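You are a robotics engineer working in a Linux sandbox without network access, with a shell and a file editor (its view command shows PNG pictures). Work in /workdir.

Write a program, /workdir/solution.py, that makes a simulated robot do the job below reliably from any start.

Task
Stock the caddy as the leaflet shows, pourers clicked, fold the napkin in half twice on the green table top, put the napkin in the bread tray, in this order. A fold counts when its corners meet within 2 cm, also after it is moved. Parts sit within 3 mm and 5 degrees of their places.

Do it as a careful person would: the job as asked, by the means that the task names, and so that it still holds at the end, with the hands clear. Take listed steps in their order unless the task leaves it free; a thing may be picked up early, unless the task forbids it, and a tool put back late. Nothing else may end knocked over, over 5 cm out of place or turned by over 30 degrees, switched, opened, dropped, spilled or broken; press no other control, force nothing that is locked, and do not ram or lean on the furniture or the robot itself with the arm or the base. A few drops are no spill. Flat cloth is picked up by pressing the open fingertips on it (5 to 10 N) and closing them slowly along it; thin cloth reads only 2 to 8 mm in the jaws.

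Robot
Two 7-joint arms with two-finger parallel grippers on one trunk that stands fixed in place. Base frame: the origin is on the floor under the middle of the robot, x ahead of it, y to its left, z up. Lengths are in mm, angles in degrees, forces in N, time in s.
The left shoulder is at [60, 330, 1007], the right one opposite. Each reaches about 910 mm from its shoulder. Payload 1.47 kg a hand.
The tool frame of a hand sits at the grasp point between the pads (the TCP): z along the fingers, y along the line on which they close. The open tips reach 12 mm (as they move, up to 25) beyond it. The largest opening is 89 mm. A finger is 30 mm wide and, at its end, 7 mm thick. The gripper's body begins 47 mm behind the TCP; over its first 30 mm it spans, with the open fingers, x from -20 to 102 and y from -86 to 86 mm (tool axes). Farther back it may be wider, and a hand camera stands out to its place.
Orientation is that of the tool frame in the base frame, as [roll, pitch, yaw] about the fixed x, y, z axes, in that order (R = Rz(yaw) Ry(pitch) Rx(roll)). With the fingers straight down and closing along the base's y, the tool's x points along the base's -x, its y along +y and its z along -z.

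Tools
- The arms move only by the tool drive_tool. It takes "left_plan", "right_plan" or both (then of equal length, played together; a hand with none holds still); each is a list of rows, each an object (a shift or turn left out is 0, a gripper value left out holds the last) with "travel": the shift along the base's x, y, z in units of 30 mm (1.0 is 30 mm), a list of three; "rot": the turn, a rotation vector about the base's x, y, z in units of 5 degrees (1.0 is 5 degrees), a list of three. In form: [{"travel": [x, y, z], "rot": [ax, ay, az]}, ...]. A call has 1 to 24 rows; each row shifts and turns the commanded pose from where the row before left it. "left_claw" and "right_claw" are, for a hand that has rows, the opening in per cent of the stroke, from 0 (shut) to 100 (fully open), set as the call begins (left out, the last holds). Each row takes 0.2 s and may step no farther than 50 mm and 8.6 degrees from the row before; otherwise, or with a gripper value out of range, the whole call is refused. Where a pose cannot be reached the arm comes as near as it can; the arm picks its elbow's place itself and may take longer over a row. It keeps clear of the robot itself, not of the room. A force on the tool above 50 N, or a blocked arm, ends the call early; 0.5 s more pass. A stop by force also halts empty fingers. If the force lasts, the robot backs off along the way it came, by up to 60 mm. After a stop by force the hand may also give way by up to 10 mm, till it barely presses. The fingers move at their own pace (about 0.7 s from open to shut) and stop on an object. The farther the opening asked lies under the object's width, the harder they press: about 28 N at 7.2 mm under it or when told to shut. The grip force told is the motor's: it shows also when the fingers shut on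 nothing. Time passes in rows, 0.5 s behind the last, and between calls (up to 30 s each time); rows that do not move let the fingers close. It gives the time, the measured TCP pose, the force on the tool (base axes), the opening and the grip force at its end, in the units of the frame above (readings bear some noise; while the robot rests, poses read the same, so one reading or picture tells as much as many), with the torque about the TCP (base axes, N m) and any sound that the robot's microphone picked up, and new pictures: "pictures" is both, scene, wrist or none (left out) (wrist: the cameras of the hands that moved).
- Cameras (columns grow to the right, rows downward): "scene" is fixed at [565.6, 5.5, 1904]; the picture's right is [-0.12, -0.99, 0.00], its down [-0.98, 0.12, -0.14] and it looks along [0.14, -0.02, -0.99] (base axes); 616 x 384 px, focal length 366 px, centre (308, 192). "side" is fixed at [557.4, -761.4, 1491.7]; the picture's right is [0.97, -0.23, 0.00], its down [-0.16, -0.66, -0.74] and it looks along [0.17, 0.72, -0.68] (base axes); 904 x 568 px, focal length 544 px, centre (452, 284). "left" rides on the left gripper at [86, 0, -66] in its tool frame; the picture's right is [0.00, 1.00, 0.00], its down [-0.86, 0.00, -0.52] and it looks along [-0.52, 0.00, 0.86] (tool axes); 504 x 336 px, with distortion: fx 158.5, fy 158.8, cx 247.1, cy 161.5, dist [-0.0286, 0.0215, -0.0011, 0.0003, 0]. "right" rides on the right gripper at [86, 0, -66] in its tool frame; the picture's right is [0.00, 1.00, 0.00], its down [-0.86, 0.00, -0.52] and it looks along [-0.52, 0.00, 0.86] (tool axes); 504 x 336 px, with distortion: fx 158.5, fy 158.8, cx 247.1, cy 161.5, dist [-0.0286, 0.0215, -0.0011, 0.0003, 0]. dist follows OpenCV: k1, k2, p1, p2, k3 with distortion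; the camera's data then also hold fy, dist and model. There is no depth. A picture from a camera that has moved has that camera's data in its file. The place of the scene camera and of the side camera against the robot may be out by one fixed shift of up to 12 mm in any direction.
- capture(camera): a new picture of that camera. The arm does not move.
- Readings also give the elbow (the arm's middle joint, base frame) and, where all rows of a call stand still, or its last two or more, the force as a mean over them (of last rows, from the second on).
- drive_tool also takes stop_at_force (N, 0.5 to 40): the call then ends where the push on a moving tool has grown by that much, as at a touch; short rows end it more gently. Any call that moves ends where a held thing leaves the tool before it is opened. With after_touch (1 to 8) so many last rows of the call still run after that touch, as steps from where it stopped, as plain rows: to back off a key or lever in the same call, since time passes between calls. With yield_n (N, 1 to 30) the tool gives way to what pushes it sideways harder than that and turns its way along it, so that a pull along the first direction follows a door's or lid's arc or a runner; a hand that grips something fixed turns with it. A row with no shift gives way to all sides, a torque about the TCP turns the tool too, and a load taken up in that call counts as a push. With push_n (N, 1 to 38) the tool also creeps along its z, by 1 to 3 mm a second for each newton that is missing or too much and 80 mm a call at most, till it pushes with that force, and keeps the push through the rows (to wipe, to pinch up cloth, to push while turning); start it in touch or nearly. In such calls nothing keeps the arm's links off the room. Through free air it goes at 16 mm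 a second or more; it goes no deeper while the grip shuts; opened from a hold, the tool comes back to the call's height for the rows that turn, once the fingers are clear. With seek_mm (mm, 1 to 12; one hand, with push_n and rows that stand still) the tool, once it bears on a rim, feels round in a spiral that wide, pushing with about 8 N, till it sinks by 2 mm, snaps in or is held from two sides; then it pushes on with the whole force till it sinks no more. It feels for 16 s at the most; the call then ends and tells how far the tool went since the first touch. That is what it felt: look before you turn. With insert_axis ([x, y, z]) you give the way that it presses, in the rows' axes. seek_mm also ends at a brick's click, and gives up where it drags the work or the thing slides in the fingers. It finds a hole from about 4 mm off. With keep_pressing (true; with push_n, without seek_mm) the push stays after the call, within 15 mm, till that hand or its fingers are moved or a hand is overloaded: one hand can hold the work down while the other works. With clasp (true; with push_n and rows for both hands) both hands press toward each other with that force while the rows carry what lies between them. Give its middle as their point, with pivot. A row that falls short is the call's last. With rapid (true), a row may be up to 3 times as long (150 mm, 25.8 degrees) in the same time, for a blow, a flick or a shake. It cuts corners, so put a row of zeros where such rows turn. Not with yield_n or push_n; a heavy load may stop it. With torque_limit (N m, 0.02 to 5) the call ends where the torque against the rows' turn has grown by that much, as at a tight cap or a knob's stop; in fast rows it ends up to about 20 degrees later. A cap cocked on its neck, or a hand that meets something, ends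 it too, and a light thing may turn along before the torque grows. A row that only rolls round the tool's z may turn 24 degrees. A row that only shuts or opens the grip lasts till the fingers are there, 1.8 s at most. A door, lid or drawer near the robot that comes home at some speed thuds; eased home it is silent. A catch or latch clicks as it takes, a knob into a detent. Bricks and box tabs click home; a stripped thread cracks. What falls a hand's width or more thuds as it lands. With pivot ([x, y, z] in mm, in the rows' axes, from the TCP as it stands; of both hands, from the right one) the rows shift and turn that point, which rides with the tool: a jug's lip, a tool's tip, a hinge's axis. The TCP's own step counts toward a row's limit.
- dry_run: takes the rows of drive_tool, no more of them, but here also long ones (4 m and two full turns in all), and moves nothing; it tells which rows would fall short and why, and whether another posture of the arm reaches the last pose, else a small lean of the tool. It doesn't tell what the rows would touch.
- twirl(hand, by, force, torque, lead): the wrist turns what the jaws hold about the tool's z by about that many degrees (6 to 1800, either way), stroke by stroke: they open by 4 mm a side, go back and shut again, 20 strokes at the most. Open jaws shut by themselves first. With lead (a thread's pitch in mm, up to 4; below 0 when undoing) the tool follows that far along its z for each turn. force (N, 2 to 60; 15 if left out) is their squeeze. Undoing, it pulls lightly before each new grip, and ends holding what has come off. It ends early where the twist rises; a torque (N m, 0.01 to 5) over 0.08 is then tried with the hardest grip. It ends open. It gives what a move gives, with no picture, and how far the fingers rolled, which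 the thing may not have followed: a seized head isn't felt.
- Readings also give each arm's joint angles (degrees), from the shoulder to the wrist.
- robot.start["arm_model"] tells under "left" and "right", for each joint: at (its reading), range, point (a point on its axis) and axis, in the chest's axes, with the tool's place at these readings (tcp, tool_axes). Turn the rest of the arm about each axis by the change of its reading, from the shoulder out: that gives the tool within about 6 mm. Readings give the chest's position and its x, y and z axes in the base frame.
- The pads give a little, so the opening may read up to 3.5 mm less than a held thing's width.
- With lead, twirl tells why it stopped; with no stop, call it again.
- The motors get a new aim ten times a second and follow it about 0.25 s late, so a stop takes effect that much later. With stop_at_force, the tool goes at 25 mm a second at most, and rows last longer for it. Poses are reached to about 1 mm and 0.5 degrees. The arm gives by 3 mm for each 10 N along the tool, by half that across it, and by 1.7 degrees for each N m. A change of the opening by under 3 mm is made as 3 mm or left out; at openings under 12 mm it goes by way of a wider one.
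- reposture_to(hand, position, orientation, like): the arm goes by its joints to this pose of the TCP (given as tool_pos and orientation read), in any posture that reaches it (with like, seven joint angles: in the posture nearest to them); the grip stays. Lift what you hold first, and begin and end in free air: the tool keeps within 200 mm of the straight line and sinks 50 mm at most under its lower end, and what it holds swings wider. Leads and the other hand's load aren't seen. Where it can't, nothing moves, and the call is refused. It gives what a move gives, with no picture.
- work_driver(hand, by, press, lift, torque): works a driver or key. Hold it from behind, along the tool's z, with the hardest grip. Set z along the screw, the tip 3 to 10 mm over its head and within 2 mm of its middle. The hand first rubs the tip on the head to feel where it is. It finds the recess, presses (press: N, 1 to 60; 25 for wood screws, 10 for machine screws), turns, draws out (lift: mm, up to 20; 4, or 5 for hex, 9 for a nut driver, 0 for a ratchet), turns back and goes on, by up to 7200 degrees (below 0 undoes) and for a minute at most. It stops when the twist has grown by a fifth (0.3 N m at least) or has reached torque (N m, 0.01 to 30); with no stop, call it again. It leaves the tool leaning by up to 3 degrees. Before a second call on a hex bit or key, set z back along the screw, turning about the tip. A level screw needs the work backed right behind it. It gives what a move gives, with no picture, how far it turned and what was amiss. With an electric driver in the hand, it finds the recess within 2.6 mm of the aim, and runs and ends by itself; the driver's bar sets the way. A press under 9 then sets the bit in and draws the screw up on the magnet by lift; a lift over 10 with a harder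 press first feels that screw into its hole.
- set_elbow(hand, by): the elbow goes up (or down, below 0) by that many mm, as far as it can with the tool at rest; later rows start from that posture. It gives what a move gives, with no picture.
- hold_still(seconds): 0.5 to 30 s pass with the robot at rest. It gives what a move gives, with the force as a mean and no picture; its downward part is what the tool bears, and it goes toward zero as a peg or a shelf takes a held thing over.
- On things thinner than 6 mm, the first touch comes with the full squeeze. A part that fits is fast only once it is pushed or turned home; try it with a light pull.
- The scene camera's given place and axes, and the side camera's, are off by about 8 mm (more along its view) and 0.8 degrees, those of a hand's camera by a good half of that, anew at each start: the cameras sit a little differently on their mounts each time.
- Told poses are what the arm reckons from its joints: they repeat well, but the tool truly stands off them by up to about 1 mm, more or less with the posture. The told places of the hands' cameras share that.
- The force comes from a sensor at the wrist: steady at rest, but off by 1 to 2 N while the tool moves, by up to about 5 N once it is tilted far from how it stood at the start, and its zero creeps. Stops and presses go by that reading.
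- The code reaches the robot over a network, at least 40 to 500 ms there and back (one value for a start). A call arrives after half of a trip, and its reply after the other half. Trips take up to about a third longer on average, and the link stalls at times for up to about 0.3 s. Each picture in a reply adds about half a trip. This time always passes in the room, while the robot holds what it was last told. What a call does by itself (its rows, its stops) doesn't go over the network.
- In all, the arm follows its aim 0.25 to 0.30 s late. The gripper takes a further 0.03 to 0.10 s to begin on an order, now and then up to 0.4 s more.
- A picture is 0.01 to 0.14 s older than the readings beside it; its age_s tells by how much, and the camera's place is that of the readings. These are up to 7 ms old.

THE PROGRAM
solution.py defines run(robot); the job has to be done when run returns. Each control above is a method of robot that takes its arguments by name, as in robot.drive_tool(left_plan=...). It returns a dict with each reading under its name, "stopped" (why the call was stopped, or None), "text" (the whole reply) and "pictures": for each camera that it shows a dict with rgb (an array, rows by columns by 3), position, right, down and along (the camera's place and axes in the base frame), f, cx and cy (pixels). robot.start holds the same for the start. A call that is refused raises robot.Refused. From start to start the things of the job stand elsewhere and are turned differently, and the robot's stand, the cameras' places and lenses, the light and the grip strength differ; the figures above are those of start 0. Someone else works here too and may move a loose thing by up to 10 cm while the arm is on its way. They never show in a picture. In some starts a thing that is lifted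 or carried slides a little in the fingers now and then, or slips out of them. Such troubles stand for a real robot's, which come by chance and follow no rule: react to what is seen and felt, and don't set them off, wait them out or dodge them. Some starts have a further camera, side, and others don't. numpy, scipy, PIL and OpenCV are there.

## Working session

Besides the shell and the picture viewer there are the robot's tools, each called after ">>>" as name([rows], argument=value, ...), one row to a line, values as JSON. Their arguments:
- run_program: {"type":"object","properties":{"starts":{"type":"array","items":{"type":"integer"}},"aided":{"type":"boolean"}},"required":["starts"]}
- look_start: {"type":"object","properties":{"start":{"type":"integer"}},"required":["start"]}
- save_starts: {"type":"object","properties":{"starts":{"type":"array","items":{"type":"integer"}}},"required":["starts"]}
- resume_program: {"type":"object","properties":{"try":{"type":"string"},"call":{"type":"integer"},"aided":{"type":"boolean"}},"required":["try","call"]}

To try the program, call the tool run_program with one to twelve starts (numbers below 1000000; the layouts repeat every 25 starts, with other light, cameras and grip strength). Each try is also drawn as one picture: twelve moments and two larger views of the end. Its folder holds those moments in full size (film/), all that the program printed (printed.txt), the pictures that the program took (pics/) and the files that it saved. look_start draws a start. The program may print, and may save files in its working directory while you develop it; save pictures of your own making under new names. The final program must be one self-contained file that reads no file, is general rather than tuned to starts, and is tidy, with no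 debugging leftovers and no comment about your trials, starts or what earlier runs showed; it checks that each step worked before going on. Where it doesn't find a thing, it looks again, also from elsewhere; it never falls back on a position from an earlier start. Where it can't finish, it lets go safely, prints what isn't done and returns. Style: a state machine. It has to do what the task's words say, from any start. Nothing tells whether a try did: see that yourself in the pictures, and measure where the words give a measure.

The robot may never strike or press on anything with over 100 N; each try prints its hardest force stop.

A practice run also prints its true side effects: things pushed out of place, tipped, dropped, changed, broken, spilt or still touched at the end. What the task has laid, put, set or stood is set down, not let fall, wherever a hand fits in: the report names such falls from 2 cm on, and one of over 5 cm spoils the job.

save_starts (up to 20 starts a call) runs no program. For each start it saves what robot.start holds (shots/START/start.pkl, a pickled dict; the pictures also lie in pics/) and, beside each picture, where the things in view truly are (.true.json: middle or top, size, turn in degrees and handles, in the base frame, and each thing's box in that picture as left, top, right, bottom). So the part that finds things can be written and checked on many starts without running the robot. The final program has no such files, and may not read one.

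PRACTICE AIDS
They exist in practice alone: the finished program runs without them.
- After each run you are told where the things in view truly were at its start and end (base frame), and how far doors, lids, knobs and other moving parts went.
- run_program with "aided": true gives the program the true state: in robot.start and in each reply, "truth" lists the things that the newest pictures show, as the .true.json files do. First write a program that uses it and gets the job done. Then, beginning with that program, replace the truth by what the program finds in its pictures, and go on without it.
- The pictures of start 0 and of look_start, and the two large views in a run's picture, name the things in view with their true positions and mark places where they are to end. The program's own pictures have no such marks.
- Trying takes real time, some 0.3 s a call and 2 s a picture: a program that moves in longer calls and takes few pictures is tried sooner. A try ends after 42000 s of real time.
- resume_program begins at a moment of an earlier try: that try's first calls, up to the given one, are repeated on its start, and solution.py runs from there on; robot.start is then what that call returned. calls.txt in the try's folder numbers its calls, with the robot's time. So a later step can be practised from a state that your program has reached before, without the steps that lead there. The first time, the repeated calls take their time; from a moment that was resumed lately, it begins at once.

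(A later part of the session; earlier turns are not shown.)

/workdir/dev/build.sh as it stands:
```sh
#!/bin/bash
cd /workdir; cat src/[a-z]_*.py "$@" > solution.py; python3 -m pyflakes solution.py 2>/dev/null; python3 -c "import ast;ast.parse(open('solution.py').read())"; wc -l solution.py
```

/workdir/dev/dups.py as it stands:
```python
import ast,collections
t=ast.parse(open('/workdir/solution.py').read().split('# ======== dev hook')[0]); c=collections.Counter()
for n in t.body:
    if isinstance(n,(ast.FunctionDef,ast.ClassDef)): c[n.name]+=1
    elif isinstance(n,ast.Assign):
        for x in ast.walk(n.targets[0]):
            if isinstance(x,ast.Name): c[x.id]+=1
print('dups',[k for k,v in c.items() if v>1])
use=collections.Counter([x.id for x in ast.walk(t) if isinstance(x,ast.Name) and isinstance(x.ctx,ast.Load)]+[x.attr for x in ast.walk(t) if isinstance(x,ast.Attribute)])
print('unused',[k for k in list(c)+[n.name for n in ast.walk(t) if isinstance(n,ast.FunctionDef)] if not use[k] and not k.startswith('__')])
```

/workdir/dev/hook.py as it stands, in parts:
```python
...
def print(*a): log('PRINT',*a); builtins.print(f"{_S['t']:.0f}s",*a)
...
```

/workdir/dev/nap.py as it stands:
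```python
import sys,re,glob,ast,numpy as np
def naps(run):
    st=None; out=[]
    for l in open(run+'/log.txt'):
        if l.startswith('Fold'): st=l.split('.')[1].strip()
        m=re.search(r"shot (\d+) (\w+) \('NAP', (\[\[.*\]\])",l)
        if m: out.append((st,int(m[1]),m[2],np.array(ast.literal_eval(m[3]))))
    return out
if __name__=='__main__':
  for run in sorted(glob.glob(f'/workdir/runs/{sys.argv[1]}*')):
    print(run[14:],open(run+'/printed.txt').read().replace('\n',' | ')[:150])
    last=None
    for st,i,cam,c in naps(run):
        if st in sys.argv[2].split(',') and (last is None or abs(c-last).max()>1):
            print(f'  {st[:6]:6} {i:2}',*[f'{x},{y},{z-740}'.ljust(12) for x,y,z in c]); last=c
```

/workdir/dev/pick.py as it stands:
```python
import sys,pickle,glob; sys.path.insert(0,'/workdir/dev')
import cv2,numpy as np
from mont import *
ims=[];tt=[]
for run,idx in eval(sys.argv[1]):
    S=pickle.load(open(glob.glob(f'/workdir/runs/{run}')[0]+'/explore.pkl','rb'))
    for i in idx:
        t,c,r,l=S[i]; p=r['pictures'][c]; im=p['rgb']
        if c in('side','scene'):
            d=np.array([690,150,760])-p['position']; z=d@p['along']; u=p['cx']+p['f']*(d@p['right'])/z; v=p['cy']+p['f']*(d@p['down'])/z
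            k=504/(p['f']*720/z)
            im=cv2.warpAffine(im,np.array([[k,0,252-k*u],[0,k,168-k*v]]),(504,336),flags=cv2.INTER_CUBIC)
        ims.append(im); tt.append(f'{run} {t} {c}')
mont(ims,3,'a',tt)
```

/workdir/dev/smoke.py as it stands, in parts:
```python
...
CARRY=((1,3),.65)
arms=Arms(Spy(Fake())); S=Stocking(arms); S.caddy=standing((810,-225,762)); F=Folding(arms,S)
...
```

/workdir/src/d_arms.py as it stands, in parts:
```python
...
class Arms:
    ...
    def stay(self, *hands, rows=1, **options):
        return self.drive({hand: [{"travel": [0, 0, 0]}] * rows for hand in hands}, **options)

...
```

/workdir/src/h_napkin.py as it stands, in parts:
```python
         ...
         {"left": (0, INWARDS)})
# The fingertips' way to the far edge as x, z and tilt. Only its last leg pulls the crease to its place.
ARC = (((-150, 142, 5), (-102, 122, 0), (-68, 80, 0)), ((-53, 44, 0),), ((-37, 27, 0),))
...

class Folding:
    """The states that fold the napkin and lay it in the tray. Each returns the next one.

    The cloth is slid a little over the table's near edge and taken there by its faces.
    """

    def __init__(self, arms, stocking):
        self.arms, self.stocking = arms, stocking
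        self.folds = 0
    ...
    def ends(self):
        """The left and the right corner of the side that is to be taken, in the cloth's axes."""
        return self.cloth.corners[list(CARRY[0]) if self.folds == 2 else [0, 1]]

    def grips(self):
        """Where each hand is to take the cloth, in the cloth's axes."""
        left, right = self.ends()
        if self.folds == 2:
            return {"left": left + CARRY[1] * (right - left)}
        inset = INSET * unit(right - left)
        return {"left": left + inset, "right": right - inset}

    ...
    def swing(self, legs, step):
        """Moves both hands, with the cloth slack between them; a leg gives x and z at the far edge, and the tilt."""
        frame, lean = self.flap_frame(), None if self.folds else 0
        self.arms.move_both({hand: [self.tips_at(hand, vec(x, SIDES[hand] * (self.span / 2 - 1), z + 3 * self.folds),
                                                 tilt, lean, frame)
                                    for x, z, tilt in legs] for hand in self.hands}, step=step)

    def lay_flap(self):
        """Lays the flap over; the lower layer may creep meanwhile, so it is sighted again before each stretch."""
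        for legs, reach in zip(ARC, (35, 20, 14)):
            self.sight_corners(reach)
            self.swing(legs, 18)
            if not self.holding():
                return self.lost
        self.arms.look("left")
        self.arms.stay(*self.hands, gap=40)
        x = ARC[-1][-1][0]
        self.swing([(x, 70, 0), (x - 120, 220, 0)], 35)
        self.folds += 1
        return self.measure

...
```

>>> run_program(starts=[25,26,27,30,31,33,35,38,39,42,48,70], aided=true)

```text
start 25: the program ran to its end; ended at 612 s after 447 calls; force stops 0; side effects: none; picture: runs/016_start25/film.png
truly, at the start (base frame, mm): oil bottle middle [706.0, -123.0, 790.0], turned -102.0 degrees; number stand middle [679.0, -226.0, 800.0], turned -114.0 degrees; vinegar bottle middle [758.0, -397.0, 790.0], turned -83.0 degrees; salt shaker middle [623.0, -99.0, 772.0], turned -64.0 degrees; toothpick pot middle [645.0, -377.0, 767.0], turned -102.0 degrees; pepper shaker middle [618.0, -257.0, 772.0], turned -88.0 degrees; toothpick cover middle [543.0, -253.0, 756.0], turned -99.0 degrees; table number middle [658.0, -436.0, 769.0], turned -109.0 degrees; pourer middle [626.0, -168.0, 760.0], turned -90.0 degrees; pourer middle [554.0, -150.0, 760.0], turned -65.0 degrees; napkin middle [735.0, 99.0, 740.0], its own corners [[561.0, 279.0, 741.0], [559.0, -65.0, 741.0], [900.0, -73.0, 741.0], [903.0, 270.0, 741.0]], 100% lying open; green table top top [925.0, 100.0, 740.0], turned -90.0 degrees; bread tray top [760.0, 420.0, 746.0], turned -80.0 degrees; cruet caddy middle [810.0, -225.0, 751.0], turned -90.0 degrees
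truly, at the end (base frame, mm): oil bottle middle [838.0, -166.0, 798.0], turned -137.0 degrees; number stand middle [838.0, -226.0, 808.0], turned -124.0 degrees; vinegar bottle middle [838.0, -285.0, 798.0], turned -58.0 degrees; salt shaker middle [776.0, -166.0, 780.0], turned -95.0 degrees; toothpick pot middle [777.0, -226.0, 775.0], turned -107.0 degrees; pepper shaker middle [777.0, -286.0, 780.0], turned -86.0 degrees; toothpick cover middle [777.0, -225.0, 792.0], turned -108.0 degrees; table number middle [837.0, -226.0, 879.0], turned -89.0 degrees; pourer middle [838.0, -285.0, 858.0], turned -85.0 degrees; pourer middle [838.0, -166.0, 858.0], turned -85.0 degrees; napkin middle [750.0, 414.0, 752.0], its own corners [[673.0, 332.0, 747.0], [680.0, 329.0, 748.0], [678.0, 336.0, 749.0], [691.0, 326.0, 747.0]], 24% lying open; green table top top [925.0, 100.0, 740.0], turned -90.0 degrees; bread tray top [760.0, 420.0, 746.0], turned -80.0 degrees; bread tray middle [760.0, 420.0, 757.0], turned -80.0 degrees
0s variant ((1, 3), 0.65)
409s done
612s done

start 26: the program ran to its end; ended at 737 s after 445 calls; force stops 0; side effects: none; picture: runs/016_start26/film.png
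truly, at the start (base frame, mm): oil bottle middle [688.0, -119.0, 790.0], turned -58.0 degrees; number stand middle [693.0, -235.0, 800.0], turned -97.0 degrees; vinegar bottle middle [680.0, -325.0, 790.0], turned -113.0 degrees; salt shaker middle [600.0, -109.0, 772.0], turned -78.0 degrees; toothpick pot middle [682.0, -391.0, 767.0], turned -113.0 degrees; pepper shaker middle [609.0, -238.0, 772.0], turned -92.0 degrees; toothpick cover middle [543.0, -265.0, 756.0], turned -79.0 degrees; table number middle [591.0, -366.0, 769.0], turned -98.0 degrees; pourer middle [532.0, -54.0, 760.0], turned -73.0 degrees; pourer middle [606.0, -174.0, 760.0], turned -69.0 degrees; napkin middle [735.0, 99.0, 740.0], its own corners [[561.0, 279.0, 741.0], [559.0, -65.0, 741.0], [900.0, -73.0, 741.0], [903.0, 270.0, 741.0]], 100% lying open; green table top top [925.0, 100.0, 740.0], turned -90.0 degrees; bread tray top [699.0, 458.0, 746.0], turned -95.0 degrees
truly, at the end (base frame, mm): oil bottle middle [838.0, -166.0, 798.0], turned -94.0 degrees; number stand middle [838.0, -225.0, 808.0], turned -105.0 degrees; vinegar bottle middle [838.0, -286.0, 798.0], turned -96.0 degrees; salt shaker middle [777.0, -166.0, 780.0], turned -109.0 degrees; pepper shaker middle [778.0, -286.0, 780.0], turned -92.0 degrees; toothpick cover middle [777.0, -226.0, 792.0], turned -86.0 degrees; table number middle [838.0, -226.0, 879.0], turned -90.0 degrees; pourer middle [838.0, -166.0, 858.0], turned -129.0 degrees; pourer middle [838.0, -286.0, 858.0], turned 41.0 degrees; napkin middle [701.0, 462.0, 751.0], its own corners [[608.0, 502.0, 764.0], [711.0, 399.0, 748.0], [637.0, 544.0, 748.0], [613.0, 537.0, 747.0]], 27% lying open; green table top top [925.0, 100.0, 740.0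], turned -90.0 degrees; bread tray top [699.0, 458.0, 746.0], turned -95.0 degrees; bread tray middle [699.0, 458.0, 757.0], turned -95.0 degrees
0s variant ((3, 2), 0.35)
489s done
736s done

start 27: the program ran to its end; ended at 580 s after 467 calls; force stops 0; side effects: none; picture: runs/016_start27/film.png
truly, at the start (base frame, mm): oil bottle middle [684.0, -150.0, 790.0], turned -110.0 degrees; number stand middle [689.0, -235.0, 800.0], turned -101.0 degrees; vinegar bottle middle [701.0, -313.0, 790.0], turned -85.0 degrees; salt shaker middle [605.0, -158.0, 772.0], turned -121.0 degrees; toothpick pot middle [629.0, -294.0, 767.0], turned -70.0 degrees; pepper shaker middle [616.0, -231.0, 772.0], turned -91.0 degrees; toothpick cover middle [547.0, -262.0, 756.0], turned -81.0 degrees; table number middle [580.0, -384.0, 769.0], turned -102.0 degrees; pourer middle [551.0, -112.0, 760.0], turned -89.0 degrees; pourer middle [530.0, -165.0, 760.0], turned -88.0 degrees; napkin middle [735.0, 99.0, 740.0], its own corners [[561.0, 279.0, 741.0], [559.0, -65.0, 741.0], [900.0, -73.0, 741.0], [903.0, 270.0, 741.0]], 100% lying open; green table top top [925.0, 100.0, 740.0], turned -90.0 degrees; bread tray top [758.0, 450.0, 746.0], turned -61.0 degrees; cruet caddy middle [810.0, -225.0, 751.0], turned -90.0 degrees
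truly, at the end (base frame, mm): oil bottle middle [839.0, -164.0, 798.0], turned -144.0 degrees; number stand middle [838.0, -225.0, 808.0], turned -109.0 degrees; vinegar bottle middle [839.0, -285.0, 798.0], turned -69.0 degrees; salt shaker middle [777.0, -166.0, 780.0], turned -136.0 degrees; toothpick pot middle [776.0, -224.0, 775.0], turned -92.0 degrees; pepper shaker middle [778.0, -285.0, 780.0], turned -92.0 degrees; toothpick cover middle [777.0, -224.0, 792.0], turned -88.0 degrees; table number middle [837.0, -225.0, 879.0], turned -89.0 degrees; pourer middle [839.0, -285.0, 858.0], turned -84.0 degrees; pourer middle [839.0, -164.0, 858.0], turned -134.0 degrees; napkin middle [751.0, 448.0, 749.0], its own corners [[710.0, 334.0, 747.0], [716.0, 339.0, 748.0], [712.0, 348.0, 749.0], [723.0, 340.0, 747.0]], 27% lying open; green table top top [925.0, 100.0, 740.0], turned -90.0 degrees; bread tray top [758.0, 450.0, 746.0], turned -61.0 degrees; bread tray middle [758.0, 450.0, 757.0], turned -61.0 degrees
0s variant ((1, 3), 0.65)
378s done
580s done

start 30: the program ran to its end; ended at 718 s after 482 calls; force stops 0; side effects: none; picture: runs/016_start30/film.png
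truly, at the start (base frame, mm): oil bottle middle [689.0, -120.0, 790.0], turned -99.0 degrees; number stand middle [696.0, -189.0, 800.0], turned -60.0 degrees; vinegar bottle middle [741.0, -389.0, 790.0], turned -87.0 degrees; salt shaker middle [604.0, -99.0, 772.0], turned -99.0 degrees; toothpick pot middle [635.0, -391.0, 767.0], turned -84.0 degrees; pepper shaker middle [622.0, -223.0, 772.0], turned -94.0 degrees; toothpick cover middle [611.0, -289.0, 756.0], turned -111.0 degrees; table number middle [562.0, -402.0, 769.0], turned -117.0 degrees; pourer middle [547.0, -144.0, 760.0], turned -106.0 degrees; pourer middle [602.0, -173.0, 760.0], turned -99.0 degrees; napkin middle [735.0, 99.0, 740.0], its own corners [[561.0, 279.0, 741.0], [559.0, -65.0, 741.0], [900.0, -73.0, 741.0], [903.0, 270.0, 741.0]], 100% lying open; green table top top [925.0, 100.0, 740.0], turned -90.0 degrees; bread tray top [751.0, 496.0, 746.0], turned -60.0 degrees
truly, at the end (base frame, mm): oil bottle middle [838.0, -165.0, 798.0], turned -135.0 degrees; number stand middle [838.0, -224.0, 808.0], turned -73.0 degrees; vinegar bottle middle [838.0, -286.0, 798.0], turned -63.0 degrees; salt shaker middle [777.0, -164.0, 780.0], turned -131.0 degrees; toothpick pot middle [778.0, -224.0, 775.0], turned -87.0 degrees; pepper shaker middle [778.0, -285.0, 780.0], turned -96.0 degrees; toothpick cover middle [778.0, -224.0, 792.0], turned -128.0 degrees; table number middle [838.0, -224.0, 879.0], turned -89.0 degrees; pourer middle [838.0, -165.0, 858.0], turned -158.0 degrees; pourer middle [838.0, -286.0, 858.0], turned -18.0 degrees; napkin middle [747.0, 494.0, 751.0], its own corners [[707.0, 383.0, 747.0], [712.0, 387.0, 748.0], [707.0, 393.0, 749.0], [720.0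, 387.0, 747.0]], 26% lying open; green table top top [925.0, 100.0, 740.0], turned -90.0 degrees; bread tray top [751.0, 496.0, 746.0], turned -60.0 degrees; bread tray middle [751.0, 496.0, 757.0], turned -60.0 degrees
0s variant ((1, 3), 0.65)
485s done
718s done

start 31: the program ran to its end; ended at 726 s after 469 calls; force stops 0; side effects: none; picture: runs/016_start31/film.png
truly, at the start (base frame, mm): oil bottle middle [675.0, -168.0, 790.0], turned -110.0 degrees; number stand middle [693.0, -234.0, 800.0], turned -87.0 degrees; vinegar bottle middle [683.0, -303.0, 790.0], turned -126.0 degrees; salt shaker middle [605.0, -148.0, 772.0], turned -107.0 degrees; toothpick pot middle [674.0, -369.0, 767.0], turned -85.0 degrees; pepper shaker middle [609.0, -225.0, 772.0], turned -90.0 degrees; toothpick cover middle [598.0, -297.0, 756.0], turned -83.0 degrees; table number middle [660.0, -442.0, 769.0], turned -125.0 degrees; pourer middle [536.0, -131.0, 760.0], turned -65.0 degrees; pourer middle [669.0, -103.0, 760.0], turned -117.0 degrees; napkin middle [735.0, 99.0, 740.0], its own corners [[561.0, 279.0, 741.0], [559.0, -65.0, 741.0], [900.0, -73.0, 741.0], [903.0, 270.0, 741.0]], 100% lying open; green table top top [925.0, 100.0, 740.0], turned -90.0 degrees; bread tray top [697.0, 468.0, 746.0], turned -57.0 degrees; bread tray middle [697.0, 468.0, 757.0], turned -57.0 degrees
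truly, at the end (base frame, mm): oil bottle middle [838.0, -166.0, 798.0], turned -143.0 degrees; number stand middle [837.0, -225.0, 808.0], turned -96.0 degrees; vinegar bottle middle [838.0, -284.0, 798.0], turned -110.0 degrees; salt shaker middle [776.0, -165.0, 780.0], turned -124.0 degrees; toothpick pot middle [778.0, -225.0, 775.0], turned -89.0 degrees; pepper shaker middle [778.0, -285.0, 780.0], turned -92.0 degrees; toothpick cover middle [778.0, -226.0, 792.0], turned -87.0 degrees; table number middle [837.0, -225.0, 879.0], turned -89.0 degrees; pourer middle [838.0, -166.0, 858.0], turned -101.0 degrees; pourer middle [838.0, -284.0, 858.0], turned -107.0 degrees; napkin middle [695.0, 479.0, 749.0], its own corners [[580.0, 508.0, 747.0], [583.0, 501.0, 749.0], [590.0, 509.0, 750.0], [589.0, 496.0, 747.0]], 27% lying open; green table top top [925.0, 100.0, 740.0], turned -90.0 degrees; bread tray top [697.0, 468.0, 746.0], turned -57.0 degrees; bread tray middle [697.0, 468.0, 757.0], turned -57.0 degrees
0s variant ((1, 3), 0.65)
469s done
725s done

start 33: the program ran to its end; ended at 665 s after 463 calls; force stops 0; side effects: none; picture: runs/016_start33/film.png
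truly, at the start (base frame, mm): oil bottle middle [701.0, -128.0, 790.0], turned -67.0 degrees; number stand middle [706.0, -209.0, 800.0], turned -123.0 degrees; vinegar bottle middle [694.0, -297.0, 790.0], turned -63.0 degrees; salt shaker middle [610.0, -98.0, 772.0], turned -101.0 degrees; toothpick pot middle [705.0, -415.0, 767.0], turned -119.0 degrees; pepper shaker middle [635.0, -216.0, 772.0], turned -80.0 degrees; toothpick cover middle [558.0, -262.0, 756.0], turned -69.0 degrees; table number middle [596.0, -332.0, 769.0], turned -78.0 degrees; pourer middle [627.0, -158.0, 760.0], turned -99.0 degrees; pourer middle [575.0, -158.0, 760.0], turned -92.0 degrees; napkin middle [735.0, 99.0, 740.0], its own corners [[561.0, 279.0, 741.0], [559.0, -65.0, 741.0], [900.0, -73.0, 741.0], [903.0, 270.0, 741.0]], 100% lying open; green table top top [925.0, 100.0, 740.0], turned -90.0 degrees; bread tray top [702.0, 464.0, 746.0], turned -59.0 degrees
truly, at the end (base frame, mm): oil bottle middle [838.0, -166.0, 798.0], turned -102.0 degrees; number stand middle [838.0, -226.0, 808.0], turned -133.0 degrees; vinegar bottle middle [838.0, -286.0, 798.0], turned -49.0 degrees; salt shaker middle [776.0, -165.0, 780.0], turned -133.0 degrees; toothpick pot middle [776.0, -226.0, 775.0], turned -121.0 degrees; pepper shaker middle [776.0, -286.0, 780.0], turned -82.0 degrees; toothpick cover middle [776.0, -226.0, 792.0], turned -77.0 degrees; table number middle [838.0, -226.0, 879.0], turned -90.0 degrees; pourer middle [838.0, -286.0, 858.0], turned 5.0 degrees; pourer middle [838.0, -166.0, 858.0], turned -119.0 degrees; napkin middle [700.0, 472.0, 751.0], its own corners [[686.0, 574.0, 750.0], [649.0, 421.0, 747.0], [730.0, 573.0, 748.0], [715.0,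 592.0, 747.0]], 27% lying open; green table top top [925.0, 100.0, 740.0], turned -90.0 degrees; bread tray top [702.0, 464.0, 746.0], turned -59.0 degrees; bread tray middle [702.0, 464.0, 757.0], turned -59.0 degrees
0s variant ((3, 2), 0.35)
200s The toothpick pot is not where it was.
451s done
665s done

start 35: the program ran to its end; ended at 646 s after 458 calls; force stops 0; side effects: none; picture: runs/016_start35/film.png
truly, at the start (base frame, mm): oil bottle middle [704.0, -147.0, 790.0], turned -105.0 degrees; number stand middle [694.0, -216.0, 800.0], turned -94.0 degrees; vinegar bottle middle [686.0, -330.0, 790.0], turned -77.0 degrees; salt shaker middle [599.0, -95.0, 772.0], turned -77.0 degrees; toothpick pot middle [736.0, -406.0, 767.0], turned -81.0 degrees; pepper shaker middle [626.0, -204.0, 772.0], turned -115.0 degrees; toothpick cover middle [536.0, -270.0, 756.0], turned -80.0 degrees; table number middle [586.0, -377.0, 769.0], turned -59.0 degrees; pourer middle [540.0, -77.0, 760.0], turned -75.0 degrees; pourer middle [624.0, -270.0, 760.0], turned -121.0 degrees; napkin middle [735.0, 99.0, 740.0], its own corners [[561.0, 279.0, 741.0], [559.0, -65.0, 741.0], [900.0, -73.0, 741.0], [903.0, 270.0, 741.0]], 100% lying open; green table top top [925.0, 100.0, 740.0], turned -90.0 degrees; bread tray top [658.0, 450.0, 746.0], turned -102.0 degrees; cruet caddy middle [810.0, -225.0, 751.0], turned -90.0 degrees
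truly, at the end (base frame, mm): oil bottle middle [837.0, -164.0, 798.0], turned -139.0 degrees; number stand middle [837.0, -225.0, 808.0], turned -104.0 degrees; vinegar bottle middle [838.0, -284.0, 798.0], turned -59.0 degrees; salt shaker middle [776.0, -166.0, 780.0], turned -110.0 degrees; toothpick pot middle [776.0, -225.0, 775.0], turned -84.0 degrees; pepper shaker middle [776.0, -285.0, 780.0], turned -117.0 degrees; toothpick cover middle [776.0, -225.0, 792.0], turned -87.0 degrees; table number middle [837.0, -225.0, 879.0], turned -89.0 degrees; pourer middle [837.0, -164.0, 858.0], turned -123.0 degrees; pourer middle [838.0, -284.0, 858.0], turned -114.0 degrees; napkin middle [652.0, 453.0, 753.0], its own corners [[574.0, 493.0, 773.0], [657.0, 377.0, 747.0], [602.0, 546.0, 763.0], [577.0, 542.0, 747.0]], 26% lying open; green table top top [925.0, 100.0, 740.0], turned -90.0 degrees; bread tray top [658.0, 450.0, 746.0], turned -102.0 degrees; bread tray middle [658.0, 450.0, 757.0], turned -102.0 degrees
0s variant ((3, 2), 0.35)
423s done
646s done

start 38: the program ran to its end; ended at 627 s after 464 calls; force stops 0; side effects: none; picture: runs/016_start38/film.png
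truly, at the start (base frame, mm): oil bottle middle [700.0, -143.0, 790.0], turned -111.0 degrees; number stand middle [684.0, -271.0, 800.0], turned -73.0 degrees; vinegar bottle middle [765.0, -389.0, 790.0], turned -76.0 degrees; salt shaker middle [609.0, -176.0, 772.0], turned -76.0 degrees; toothpick pot middle [671.0, -409.0, 767.0], turned -113.0 degrees; pepper shaker middle [695.0, -334.0, 772.0], turned -78.0 degrees; toothpick cover middle [621.0, -336.0, 756.0], turned -88.0 degrees; table number middle [597.0, -433.0, 769.0], turned -75.0 degrees; pourer middle [605.0, -88.0, 760.0], turned -118.0 degrees; pourer middle [550.0, -86.0, 760.0], turned -119.0 degrees; napkin middle [735.0, 99.0, 740.0], its own corners [[561.0, 279.0, 741.0], [559.0, -65.0, 741.0], [900.0, -73.0, 741.0], [903.0, 270.0, 741.0]], 100% lying open; green table top top [925.0, 100.0, 740.0], turned -90.0 degrees; bread tray top [677.0, 437.0, 746.0], turned -84.0 degrees
truly, at the end (base frame, mm): oil bottle middle [837.0, -164.0, 798.0], turned -145.0 degrees; number stand middle [838.0, -224.0, 808.0], turned -79.0 degrees; vinegar bottle middle [839.0, -284.0, 798.0], turned -53.0 degrees; salt shaker middle [778.0, -164.0, 780.0], turned -108.0 degrees; toothpick pot middle [778.0, -224.0, 775.0], turned -114.0 degrees; pepper shaker middle [777.0, -284.0, 780.0], turned -69.0 degrees; toothpick cover middle [779.0, -224.0, 792.0], turned -88.0 degrees; table number middle [838.0, -223.0, 879.0], turned -89.0 degrees; pourer middle [839.0, -284.0, 858.0], turned -105.0 degrees; pourer middle [837.0, -164.0, 858.0], turned -163.0 degrees; napkin middle [669.0, 441.0, 752.0], its own corners [[573.0, 515.0, 747.0], [583.0, 510.0, 748.0], [589.0, 505.0, 749.0], [577.0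, 498.0, 747.0]], 26% lying open; green table top top [925.0, 100.0, 740.0], turned -90.0 degrees; bread tray top [677.0, 437.0, 746.0], turned -84.0 degrees; bread tray middle [677.0, 437.0, 757.0], turned -84.0 degrees
0s variant ((3, 2), 0.35)
428s done
627s done

start 39: the program ran to its end; ended at 585 s after 448 calls; force stops 0; side effects: none; picture: runs/016_start39/film.png
truly, at the start (base frame, mm): oil bottle middle [693.0, -115.0, 790.0], turned -101.0 degrees; number stand middle [692.0, -208.0, 800.0], turned -109.0 degrees; vinegar bottle middle [682.0, -349.0, 790.0], turned -114.0 degrees; salt shaker middle [607.0, -142.0, 772.0], turned -66.0 degrees; toothpick pot middle [621.0, -372.0, 767.0], turned -94.0 degrees; pepper shaker middle [612.0, -232.0, 772.0], turned -103.0 degrees; toothpick cover middle [601.0, -301.0, 756.0], turned -84.0 degrees; table number middle [541.0, -374.0, 769.0], turned -95.0 degrees; pourer middle [593.0, -88.0, 760.0], turned -78.0 degrees; pourer middle [538.0, -229.0, 760.0], turned -81.0 degrees; napkin middle [735.0, 99.0, 740.0], its own corners [[561.0, 279.0, 741.0], [559.0, -65.0, 741.0], [900.0, -73.0, 741.0], [903.0, 270.0, 741.0]], 100% lying open; green table top top [925.0, 100.0, 740.0], turned -90.0 degrees; bread tray top [754.0, 460.0, 746.0], turned -67.0 degrees
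truly, at the end (base frame, mm): oil bottle middle [838.0, -165.0, 798.0], turned -137.0 degrees; number stand middle [837.0, -225.0, 808.0], turned -122.0 degrees; vinegar bottle middle [838.0, -284.0, 798.0], turned -94.0 degrees; salt shaker middle [776.0, -165.0, 780.0], turned -93.0 degrees; toothpick pot middle [776.0, -225.0, 775.0], turned -98.0 degrees; pepper shaker middle [776.0, -284.0, 780.0], turned -104.0 degrees; toothpick cover middle [776.0, -225.0, 792.0], turned -87.0 degrees; table number middle [837.0, -225.0, 879.0], turned -89.0 degrees; pourer middle [838.0, -284.0, 858.0], turned -8.0 degrees; pourer middle [838.0, -165.0, 858.0], turned -117.0 degrees; napkin middle [747.0, 455.0, 754.0], its own corners [[694.0, 357.0, 747.0], [697.0, 355.0, 748.0], [693.0, 364.0, 749.0], [713.0, 357.0, 747.0]], 23% lying open; green table top top [925.0, 100.0, 740.0], turned -90.0 degrees; bread tray top [754.0, 460.0, 746.0], turned -67.0 degrees; bread tray middle [754.0, 460.0, 757.0], turned -67.0 degrees
0s variant ((1, 3), 0.65)
390s done
585s done

start 42: the program ran to its end; ended at 677 s after 489 calls; force stops 0; side effects: none; picture: runs/016_start42/film.png
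truly, at the start (base frame, mm): oil bottle middle [695.0, -109.0, 790.0], turned -76.0 degrees; number stand middle [706.0, -224.0, 800.0], turned -67.0 degrees; vinegar bottle middle [687.0, -322.0, 790.0], turned -97.0 degrees; salt shaker middle [632.0, -168.0, 772.0], turned -88.0 degrees; toothpick pot middle [614.0, -329.0, 767.0], turned -100.0 degrees; pepper shaker middle [619.0, -238.0, 772.0], turned -94.0 degrees; toothpick cover middle [550.0, -249.0, 756.0], turned -86.0 degrees; table number middle [551.0, -360.0, 769.0], turned -76.0 degrees; pourer middle [625.0, -117.0, 760.0], turned -71.0 degrees; pourer middle [543.0, -99.0, 760.0], turned -125.0 degrees; napkin middle [735.0, 99.0, 740.0], its own corners [[561.0, 279.0, 741.0], [559.0, -65.0, 741.0], [900.0, -73.0, 741.0], [903.0, 270.0, 741.0]], 100% lying open; green table top top [925.0, 100.0, 740.0], turned -90.0 degrees; bread tray top [691.0, 455.0, 746.0], turned -103.0 degrees
truly, at the end (base frame, mm): oil bottle middle [838.0, -165.0, 798.0], turned -114.0 degrees; number stand middle [837.0, -224.0, 808.0], turned -81.0 degrees; vinegar bottle middle [839.0, -284.0, 798.0], turned -81.0 degrees; salt shaker middle [778.0, -164.0, 780.0], turned -84.0 degrees; toothpick pot middle [777.0, -224.0, 775.0], turned -110.0 degrees; pepper shaker middle [777.0, -284.0, 780.0], turned -95.0 degrees; toothpick cover middle [777.0, -224.0, 792.0], turned -96.0 degrees; table number middle [838.0, -224.0, 879.0], turned -90.0 degrees; pourer middle [839.0, -284.0, 858.0], turned 25.0 degrees; pourer middle [838.0, -165.0, 858.0], turned -178.0 degrees; napkin middle [691.0, 461.0, 749.0], its own corners [[618.0, 554.0, 747.0], [623.0, 557.0, 747.0], [630.0, 553.0, 749.0], [617.0, 536.0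, 747.0]], 27% lying open; green table top top [925.0, 100.0, 740.0], turned -90.0 degrees; bread tray top [691.0, 455.0, 746.0], turned -103.0 degrees; bread tray middle [691.0, 455.0, 757.0], turned -103.0 degrees
0s variant ((3, 2), 0.35)
66s The number stand has left the jaws.
457s done
677s done

start 48: the program ran to its end; ended at 581 s after 445 calls; force stops 0; side effects: none; picture: runs/016_start48/film.png
truly, at the start (base frame, mm): oil bottle middle [687.0, -143.0, 790.0], turned -113.0 degrees; number stand middle [676.0, -231.0, 800.0], turned -83.0 degrees; vinegar bottle middle [697.0, -352.0, 790.0], turned -99.0 degrees; salt shaker middle [613.0, -178.0, 772.0], turned -104.0 degrees; toothpick pot middle [611.0, -369.0, 767.0], turned -95.0 degrees; pepper shaker middle [619.0, -235.0, 772.0], turned -90.0 degrees; toothpick cover middle [598.0, -308.0, 756.0], turned -104.0 degrees; table number middle [539.0, -239.0, 769.0], turned -103.0 degrees; pourer middle [593.0, -98.0, 760.0], turned -52.0 degrees; pourer middle [531.0, -132.0, 760.0], turned -82.0 degrees; napkin middle [735.0, 99.0, 740.0], its own corners [[561.0, 279.0, 741.0], [559.0, -65.0, 741.0], [900.0, -73.0, 741.0], [903.0, 270.0, 741.0]], 100% lying open; green table top top [925.0, 100.0, 740.0], turned -90.0 degrees; bread tray top [659.0, 433.0, 746.0], turned -99.0 degrees
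truly, at the end (base frame, mm): oil bottle middle [840.0, -164.0, 798.0], turned -147.0 degrees; number stand middle [838.0, -225.0, 808.0], turned -92.0 degrees; vinegar bottle middle [838.0, -285.0, 798.0], turned -79.0 degrees; salt shaker middle [776.0, -165.0, 780.0], turned -58.0 degrees; pepper shaker middle [777.0, -285.0, 780.0], turned -90.0 degrees; toothpick cover middle [777.0, -225.0, 792.0], turned -107.0 degrees; table number middle [838.0, -225.0, 879.0], turned -89.0 degrees; pourer middle [838.0, -285.0, 858.0], turned -49.0 degrees; pourer middle [840.0, -164.0, 858.0], turned -132.0 degrees; napkin middle [657.0, 431.0, 751.0], its own corners [[569.0, 472.0, 749.0], [668.0, 353.0, 747.0], [583.0, 520.0, 747.0], [576.0, 514.0, 747.0]], 26% lying open; green table top top [925.0, 100.0, 740.0], turned -90.0 degrees; bread tray top [659.0, 433.0, 746.0], turned -99.0 degrees; bread tray middle [659.0, 433.0, 757.0], turned -99.0 degrees
0s variant ((3, 2), 0.35)
384s done
581s done

start 70: the program ran to its end; ended at 724 s after 476 calls; force stops 0; side effects: none; picture: runs/016_start70/film.png
truly, at the start (base frame, mm): oil bottle middle [681.0, -145.0, 790.0], turned -83.0 degrees; number stand middle [688.0, -244.0, 800.0], turned -123.0 degrees; vinegar bottle middle [771.0, -377.0, 790.0], turned -99.0 degrees; salt shaker middle [600.0, -128.0, 772.0], turned -108.0 degrees; toothpick pot middle [713.0, -396.0, 767.0], turned -90.0 degrees; pepper shaker middle [691.0, -330.0, 772.0], turned -88.0 degrees; toothpick cover middle [620.0, -367.0, 756.0], turned -108.0 degrees; table number middle [571.0, -273.0, 769.0], turned -87.0 degrees; pourer middle [616.0, -204.0, 760.0], turned -97.0 degrees; pourer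 middle [631.0, -298.0, 760.0], turned -98.0 degrees; napkin middle [735.0, 99.0, 740.0], its own corners [[561.0, 279.0, 741.0], [559.0, -65.0, 741.0], [900.0, -73.0, 741.0], [903.0, 270.0, 741.0]], 100% lying open; green table top top [925.0, 100.0, 740.0], turned -90.0 degrees; bread tray top [656.0, 431.0, 746.0], turned -104.0 degrees
truly, at the end (base frame, mm): oil bottle middle [839.0, -166.0, 798.0], turned -118.0 degrees; number stand middle [839.0, -226.0, 808.0], turned -130.0 degrees; vinegar bottle middle [839.0, -286.0, 798.0], turned -77.0 degrees; salt shaker middle [778.0, -166.0, 780.0], turned -148.0 degrees; toothpick pot middle [778.0, -226.0, 775.0], turned -123.0 degrees; pepper shaker middle [777.0, -286.0, 780.0], turned -80.0 degrees; toothpick cover middle [778.0, -226.0, 792.0], turned -103.0 degrees; table number middle [839.0, -227.0, 879.0], turned -90.0 degrees; pourer middle [839.0, -166.0, 858.0], turned -126.0 degrees; pourer middle [839.0, -286.0, 858.0], turned -66.0 degrees; napkin middle [653.0, 426.0, 754.0], its own corners [[548.0, 382.0, 748.0], [560.0, 374.0, 749.0], [560.0, 382.0, 750.0], [560.0, 373.0, 747.0]], 23% lying open; green table top top [925.0, 100.0, 740.0], turned -90.0 degrees; bread tray top [656.0, 431.0, 746.0], turned -104.0 degrees; bread tray middle [656.0, 431.0, 757.0], turned -104.0 degrees
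0s variant ((1, 3), 0.65)
479s done
723s done
```

```bash
cd /workdir; python3 dev/rel.py 016 | cut -c1-170
```

```text
25 ((1, 3), 0.65) 
   f1 L -9,-2 R 1,5 z [2 2 1 1] land L 25,3 R 38,4 zheld [34 34] bottom L 0,0 0,0 R 0,0 0,0
   f2 vs3: 0 -10,-17 1 -14,-16 2 -19,-14 spread 24 land 29,-8 24,-6 zheld [33 34] bottom -1,-1 0,0
   carry: taken 34 z [14 32 36  5] x [457 466 470 470] then [34, 34, 19]
26 ((3, 2), 0.35) 
   f1 L -66,-1 R -65,2 z [2 2 1 1] land L -31,2 R -28,3 zheld [36 34] bottom L 1,0 -1,0 R 0,0 1,1
   f2 vs3: 0 9,64 1 -78,157 2 -19,5 spread 175 land 0,0 17,4 zheld [ 2 32] bottom 0,0 0,0
   carry: taken 162 z [42  2 31 37] x [469 545 480 467] then [157, 165, 169]
27 ((1, 3), 0.65) 
   f1 L 15,-4 R 0,2 z [1 2 1 1] land L 53,-1 R 36,0 zheld [35 33] bottom L 0,0 0,0 R 0,0 0,0
   f2 vs3: 0 -3,-15 1 -5,-16 2 -13,-15 spread 20 land 33,-4 25,-3 zheld [35 32] bottom 2,1 0,0
   carry: taken 24 z [30 35 37 17] x [471 474 475 480] then [39, 29, 14]
30 ((1, 3), 0.65) 
   f1 L 18,-3 R 3,2 z [1 2 1 1] land L 53,1 R 38,1 zheld [35 33] bottom L 0,0 0,0 R 0,1 0,0
   f2 vs3: 0 -5,-18 1 -7,-17 2 -13,-15 spread 20 land 33,-5 27,-5 zheld [35 33] bottom 0,0 0,0
   carry: taken 24 z [31 35 37 16] x [470 473 474 479] then [21, 27, 14]
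31 ((1, 3), 0.65) 
   f1 L -12,0 R 2,6 z [2 2 1 1] land L 22,5 R 39,7 zheld [35 35] bottom L 0,0 0,0 R 0,0 0,0
   f2 vs3: 0 -4,-8 1 -8,-4 2 -13,-2 spread 17 land 31,-1 26,0 zheld [33 34] bottom 0,1 0,0
   carry: taken 32 z [ 9 25 40  8] x [464 467 471 472] then [35, 32, 15]
33 ((3, 2), 0.35) 
   f1 L -60,-5 R -65,-1 z [1 3 1 1] land L -26,2 R -27,2 zheld [34 34] bottom L 0,0 0,0 R 0,0 0,1
   f2 vs3: 0 7,57 1 -70,166 2 -19,8 spread 180 land 0,1 17,1 zheld [ 3 32] bottom 0,0 0,0
   carry: taken 167 z [43  2 37 -6] x [465 537 478 466] then [168, 171, 183]
35 ((3, 2), 0.35) 
   f1 L -70,-4 R -69,-1 z [2 3 1 1] land L -34,3 R -32,-1 zheld [33 33] bottom L 0,0 0,0 R 0,1 0,0
   f2 vs3: 0 1,68 1 -99,165 2 -20,6 spread 192 land 0,0 19,5 zheld [ 2 31] bottom 0,0 0,0
   carry: taken 178 z [27  1 31  2] x [476 542 467 459] then [174, 179, 183]
38 ((3, 2), 0.35) 
   f1 L -13,3 R 7,11 z [1 2 1 1] land L 21,4 R 43,9 zheld [35 36] bottom L 0,0 -1,0 R 0,0 0,1
   f2 vs3: 0 -6,-15 1 -12,-6 2 -14,-1 spread 16 land 23,-5 21,-7 zheld [32 34] bottom -1,-2 0,0
   carry: taken 17 z [28 31 33 28] x [467 476 479 468] then [26, 16, 19]
39 ((1, 3), 0.65) 
   f1 L 17,-8 R 0,-1 z [1 2 1 1] land L 52,-2 R 36,2 zheld [33 34] bottom L 0,0 0,0 R 0,0 0,0
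   f2 vs3: 0 -8,-18 1 -11,-22 2 -21,-22 spread 30 land 32,-5 22,-5 zheld [35 31] bottom 0,0 0,0
   carry: taken 38 z [ 9 33 36  3] x [462 467 468 476] then [66, 37, 21]
42 ((3, 2), 0.35) 
   f1 L 17,-4 R 3,1 z [1 2 1 1] land L 52,0 R 41,-1 zheld [38 35] bottom L 0,0 0,0 R 0,1 0,0
   f2 vs3: 0 -3,-17 1 -8,-18 2 -13,-14 spread 20 land 33,-3 28,-2 zheld [35 34] bottom 0,1 0,0
   carry: taken 24 z [29 31 32 32] x [468 472 477 473] then [24, 24, 22]
48 ((3, 2), 0.35) 
   f1 L -64,-2 R -65,2 z [2 2 1 1] land L -28,3 R -31,3 zheld [34 33] bottom L 0,0 0,0 R 0,0 0,0
   f2 vs3: 0 5,56 1 -79,166 2 -12,-2 spread 184 land 0,0 24,-1 zheld [ 2 32] bottom 0,0 0,-1
   carry: taken 181 z [36  2 36 29] x [474 554 468 462] then [182, 186, 187]
70 ((1, 3), 0.65) 
   f1 L -9,-3 R 1,4 z [2 2 1 1] land L 27,2 R 35,3 zheld [34 35] bottom L 0,0 0,0 R 0,0 0,0
   f2 vs3: 0 -9,-16 1 -7,-8 2 -13,-8 spread 18 land 29,-5 23,-4 zheld [33 32] bottom 0,-2 0,0
   carry: taken 22 z [24 24 30 12] x [468 475 477 480] then [45, 23, 15]
```

```bash
cd /workdir; python3 - <<'E'
s=open('src/h_napkin.py').read()
a=s.index("# The fingertips' way to the far edge"); b=s.index('class Folding')
s=s[:a]+'''# For each fold, the fingertips' way to the far edge as x, z and tilt, in three stretches.
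ARCS = ((((-160, 140, 5), (-112, 102, 0), (-78, 68, 0)), ((-52, 42, 0),), ((-30, 20, 0),)),
        (((-150, 145, 5), (-102, 125, 0), (-68, 83, 0)), ((-50, 47, 0),), ((-30, 28, 0),)))
HOLD_SHARE = 0.65          # where along its open side the folded napkin is carried, towards its own corners


'''+s[b:]
s=s.replace("self.cloth.corners[list(CARRY[0]) if self.folds == 2 else [0, 1]]","self.cloth.corners[[1, 3] if self.folds == 2 else [0, 1]]").replace("CARRY[1]","HOLD_SHARE")
s=s.replace("z + 3 * self.folds),\n                                                 tilt, lean, frame)","z), tilt, lean, frame)")
s=s.replace("zip(ARC, (35","zip(ARCS[self.folds], (35")
s=s.replace('''        self.arms.stay(*self.hands, gap=40)
        x = ARC[-1][-1][0]
        self.swing([(x, 70, 0), (x - 120, 220, 0)], 35)
''','''        self.arms.stay(*self.hands, gap=16)
        x, z, _ = legs[-1]
        self.swing([(x + 40, z, 9), (x + 40, 60, 9), (x - 120, 220, 0)], 25)
''')
open('src/h_napkin.py','w').write(s)
E
cat > dev/variants.py <<'E'

_run2=run
def run(robot):
    global ARCS
    rng=np.random.default_rng(int(robot.start['pictures']['left']['rgb'].sum()))
    P=int(rng.choice([2,-10,-22])); Z=int(rng.choice([16,23])); Q=int(rng.choice([0,-12]))
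    ARCS=((((-160,140,5),(-102+P,102,0),(-68+P,68,0)),((-48+P//2,42,0),),((-10-Z,Z,0),)),
          (((-150,145,5),(-102+Q,125,0),(-68+Q,83,0)),((-50+Q//2,47,0),),((-30,28,0),)))
    print('variant',P,Z,Q)
    _run2(robot)
E
dev/build.sh dev/keep_on.py dev/hook.py dev/variants.py; python3 dev/dups.py; python3 dev/smoke.py | tail -14 | cut -c1-330 | grep lay_; grep -B3 -A6 "has left" runs/016_start42/log.txt | cut -c1-170; grep -c SLIDE runs/016_*/log.txt | tr '\n' ' '; python3 dev/pick.py "[('016_start26',[-21,-20,-19]),('016_start27',[-21,-20,-19]),('016_start27',[-4,-3,-1])]"
```

```text
1678 solution.py
dups ['run']
unused []
Folding.lay_flap l1[515,242,902] r1[515,-75,903] l10[651,233,832] r10[651,-74,832] l1[651,233,832] r1[651,-74,832] l3[677,233,806] r3[677,-74,806] l1[677,233,806] r1[677,-74,806] l2[699,233,784] r2[699,-74,784] l1[699,233,784] l1[699,233,784] r1[699,-74,784] l13[579,233,984] r13[579,-74,984] 
Folding.lay_flap l1[516,155,901] r1[515,8,902] l11[661,154,844] r11[661,9,846] l1[661,154,844] r1[661,9,846] l3[679,154,808] r3[679,9,810] l1[679,154,808] r1[679,9,810] l2[699,154,789] r2[699,9,791] l1[699,154,789] l1[699,154,789] r1[699,9,791] l13[579,154,981] r13[579,9,983] 
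Stocking.carry number stand
  #45 66.0 r 10  [725.4, -224.3, 915.1] F [-0.1, -0.8, 0.0] gap 0.0 stopped in row 5 (right hand): the held thing left the tool; the commanded pose is now the measured on
Stocking.lost number stand
PRINT The number stand has left the jaws.
  #46 67.3 r 1  [725.5, -224.6, 914.7] F [-0.1, -0.8, -0.1] gap 24.0  
Stocking.find_parts number stand
  #47 68.6 r 2  [725.7, -224.2, 985.7] F [0.0, -0.3, 0.3] gap 24.0  
  #48 71.3 r 6  [650.8, -419.7, 984.3] F [0.1, -0.4, 0.5] gap 89.0  
  #49 shot 17 right
  #50 73.3 r 5  [500.5, -380.5, 985.2] F [0.0, -0.5, 0.2] gap 89.0  
runs/016_start25/log.txt:0 runs/016_start26/log.txt:0 runs/016_start27/log.txt:0 runs/016_start30/log.txt:0 runs/016_start31/log.txt:0 runs/016_start33/log.txt:0 runs/016_start35/log.txt:0 runs/016_start38/log.txt:0 runs/016_start39/log.txt:0 runs/016_start42/log.txt:0 runs/016_start48/log.txt:0 runs/016_start70/log.txt:0 
```

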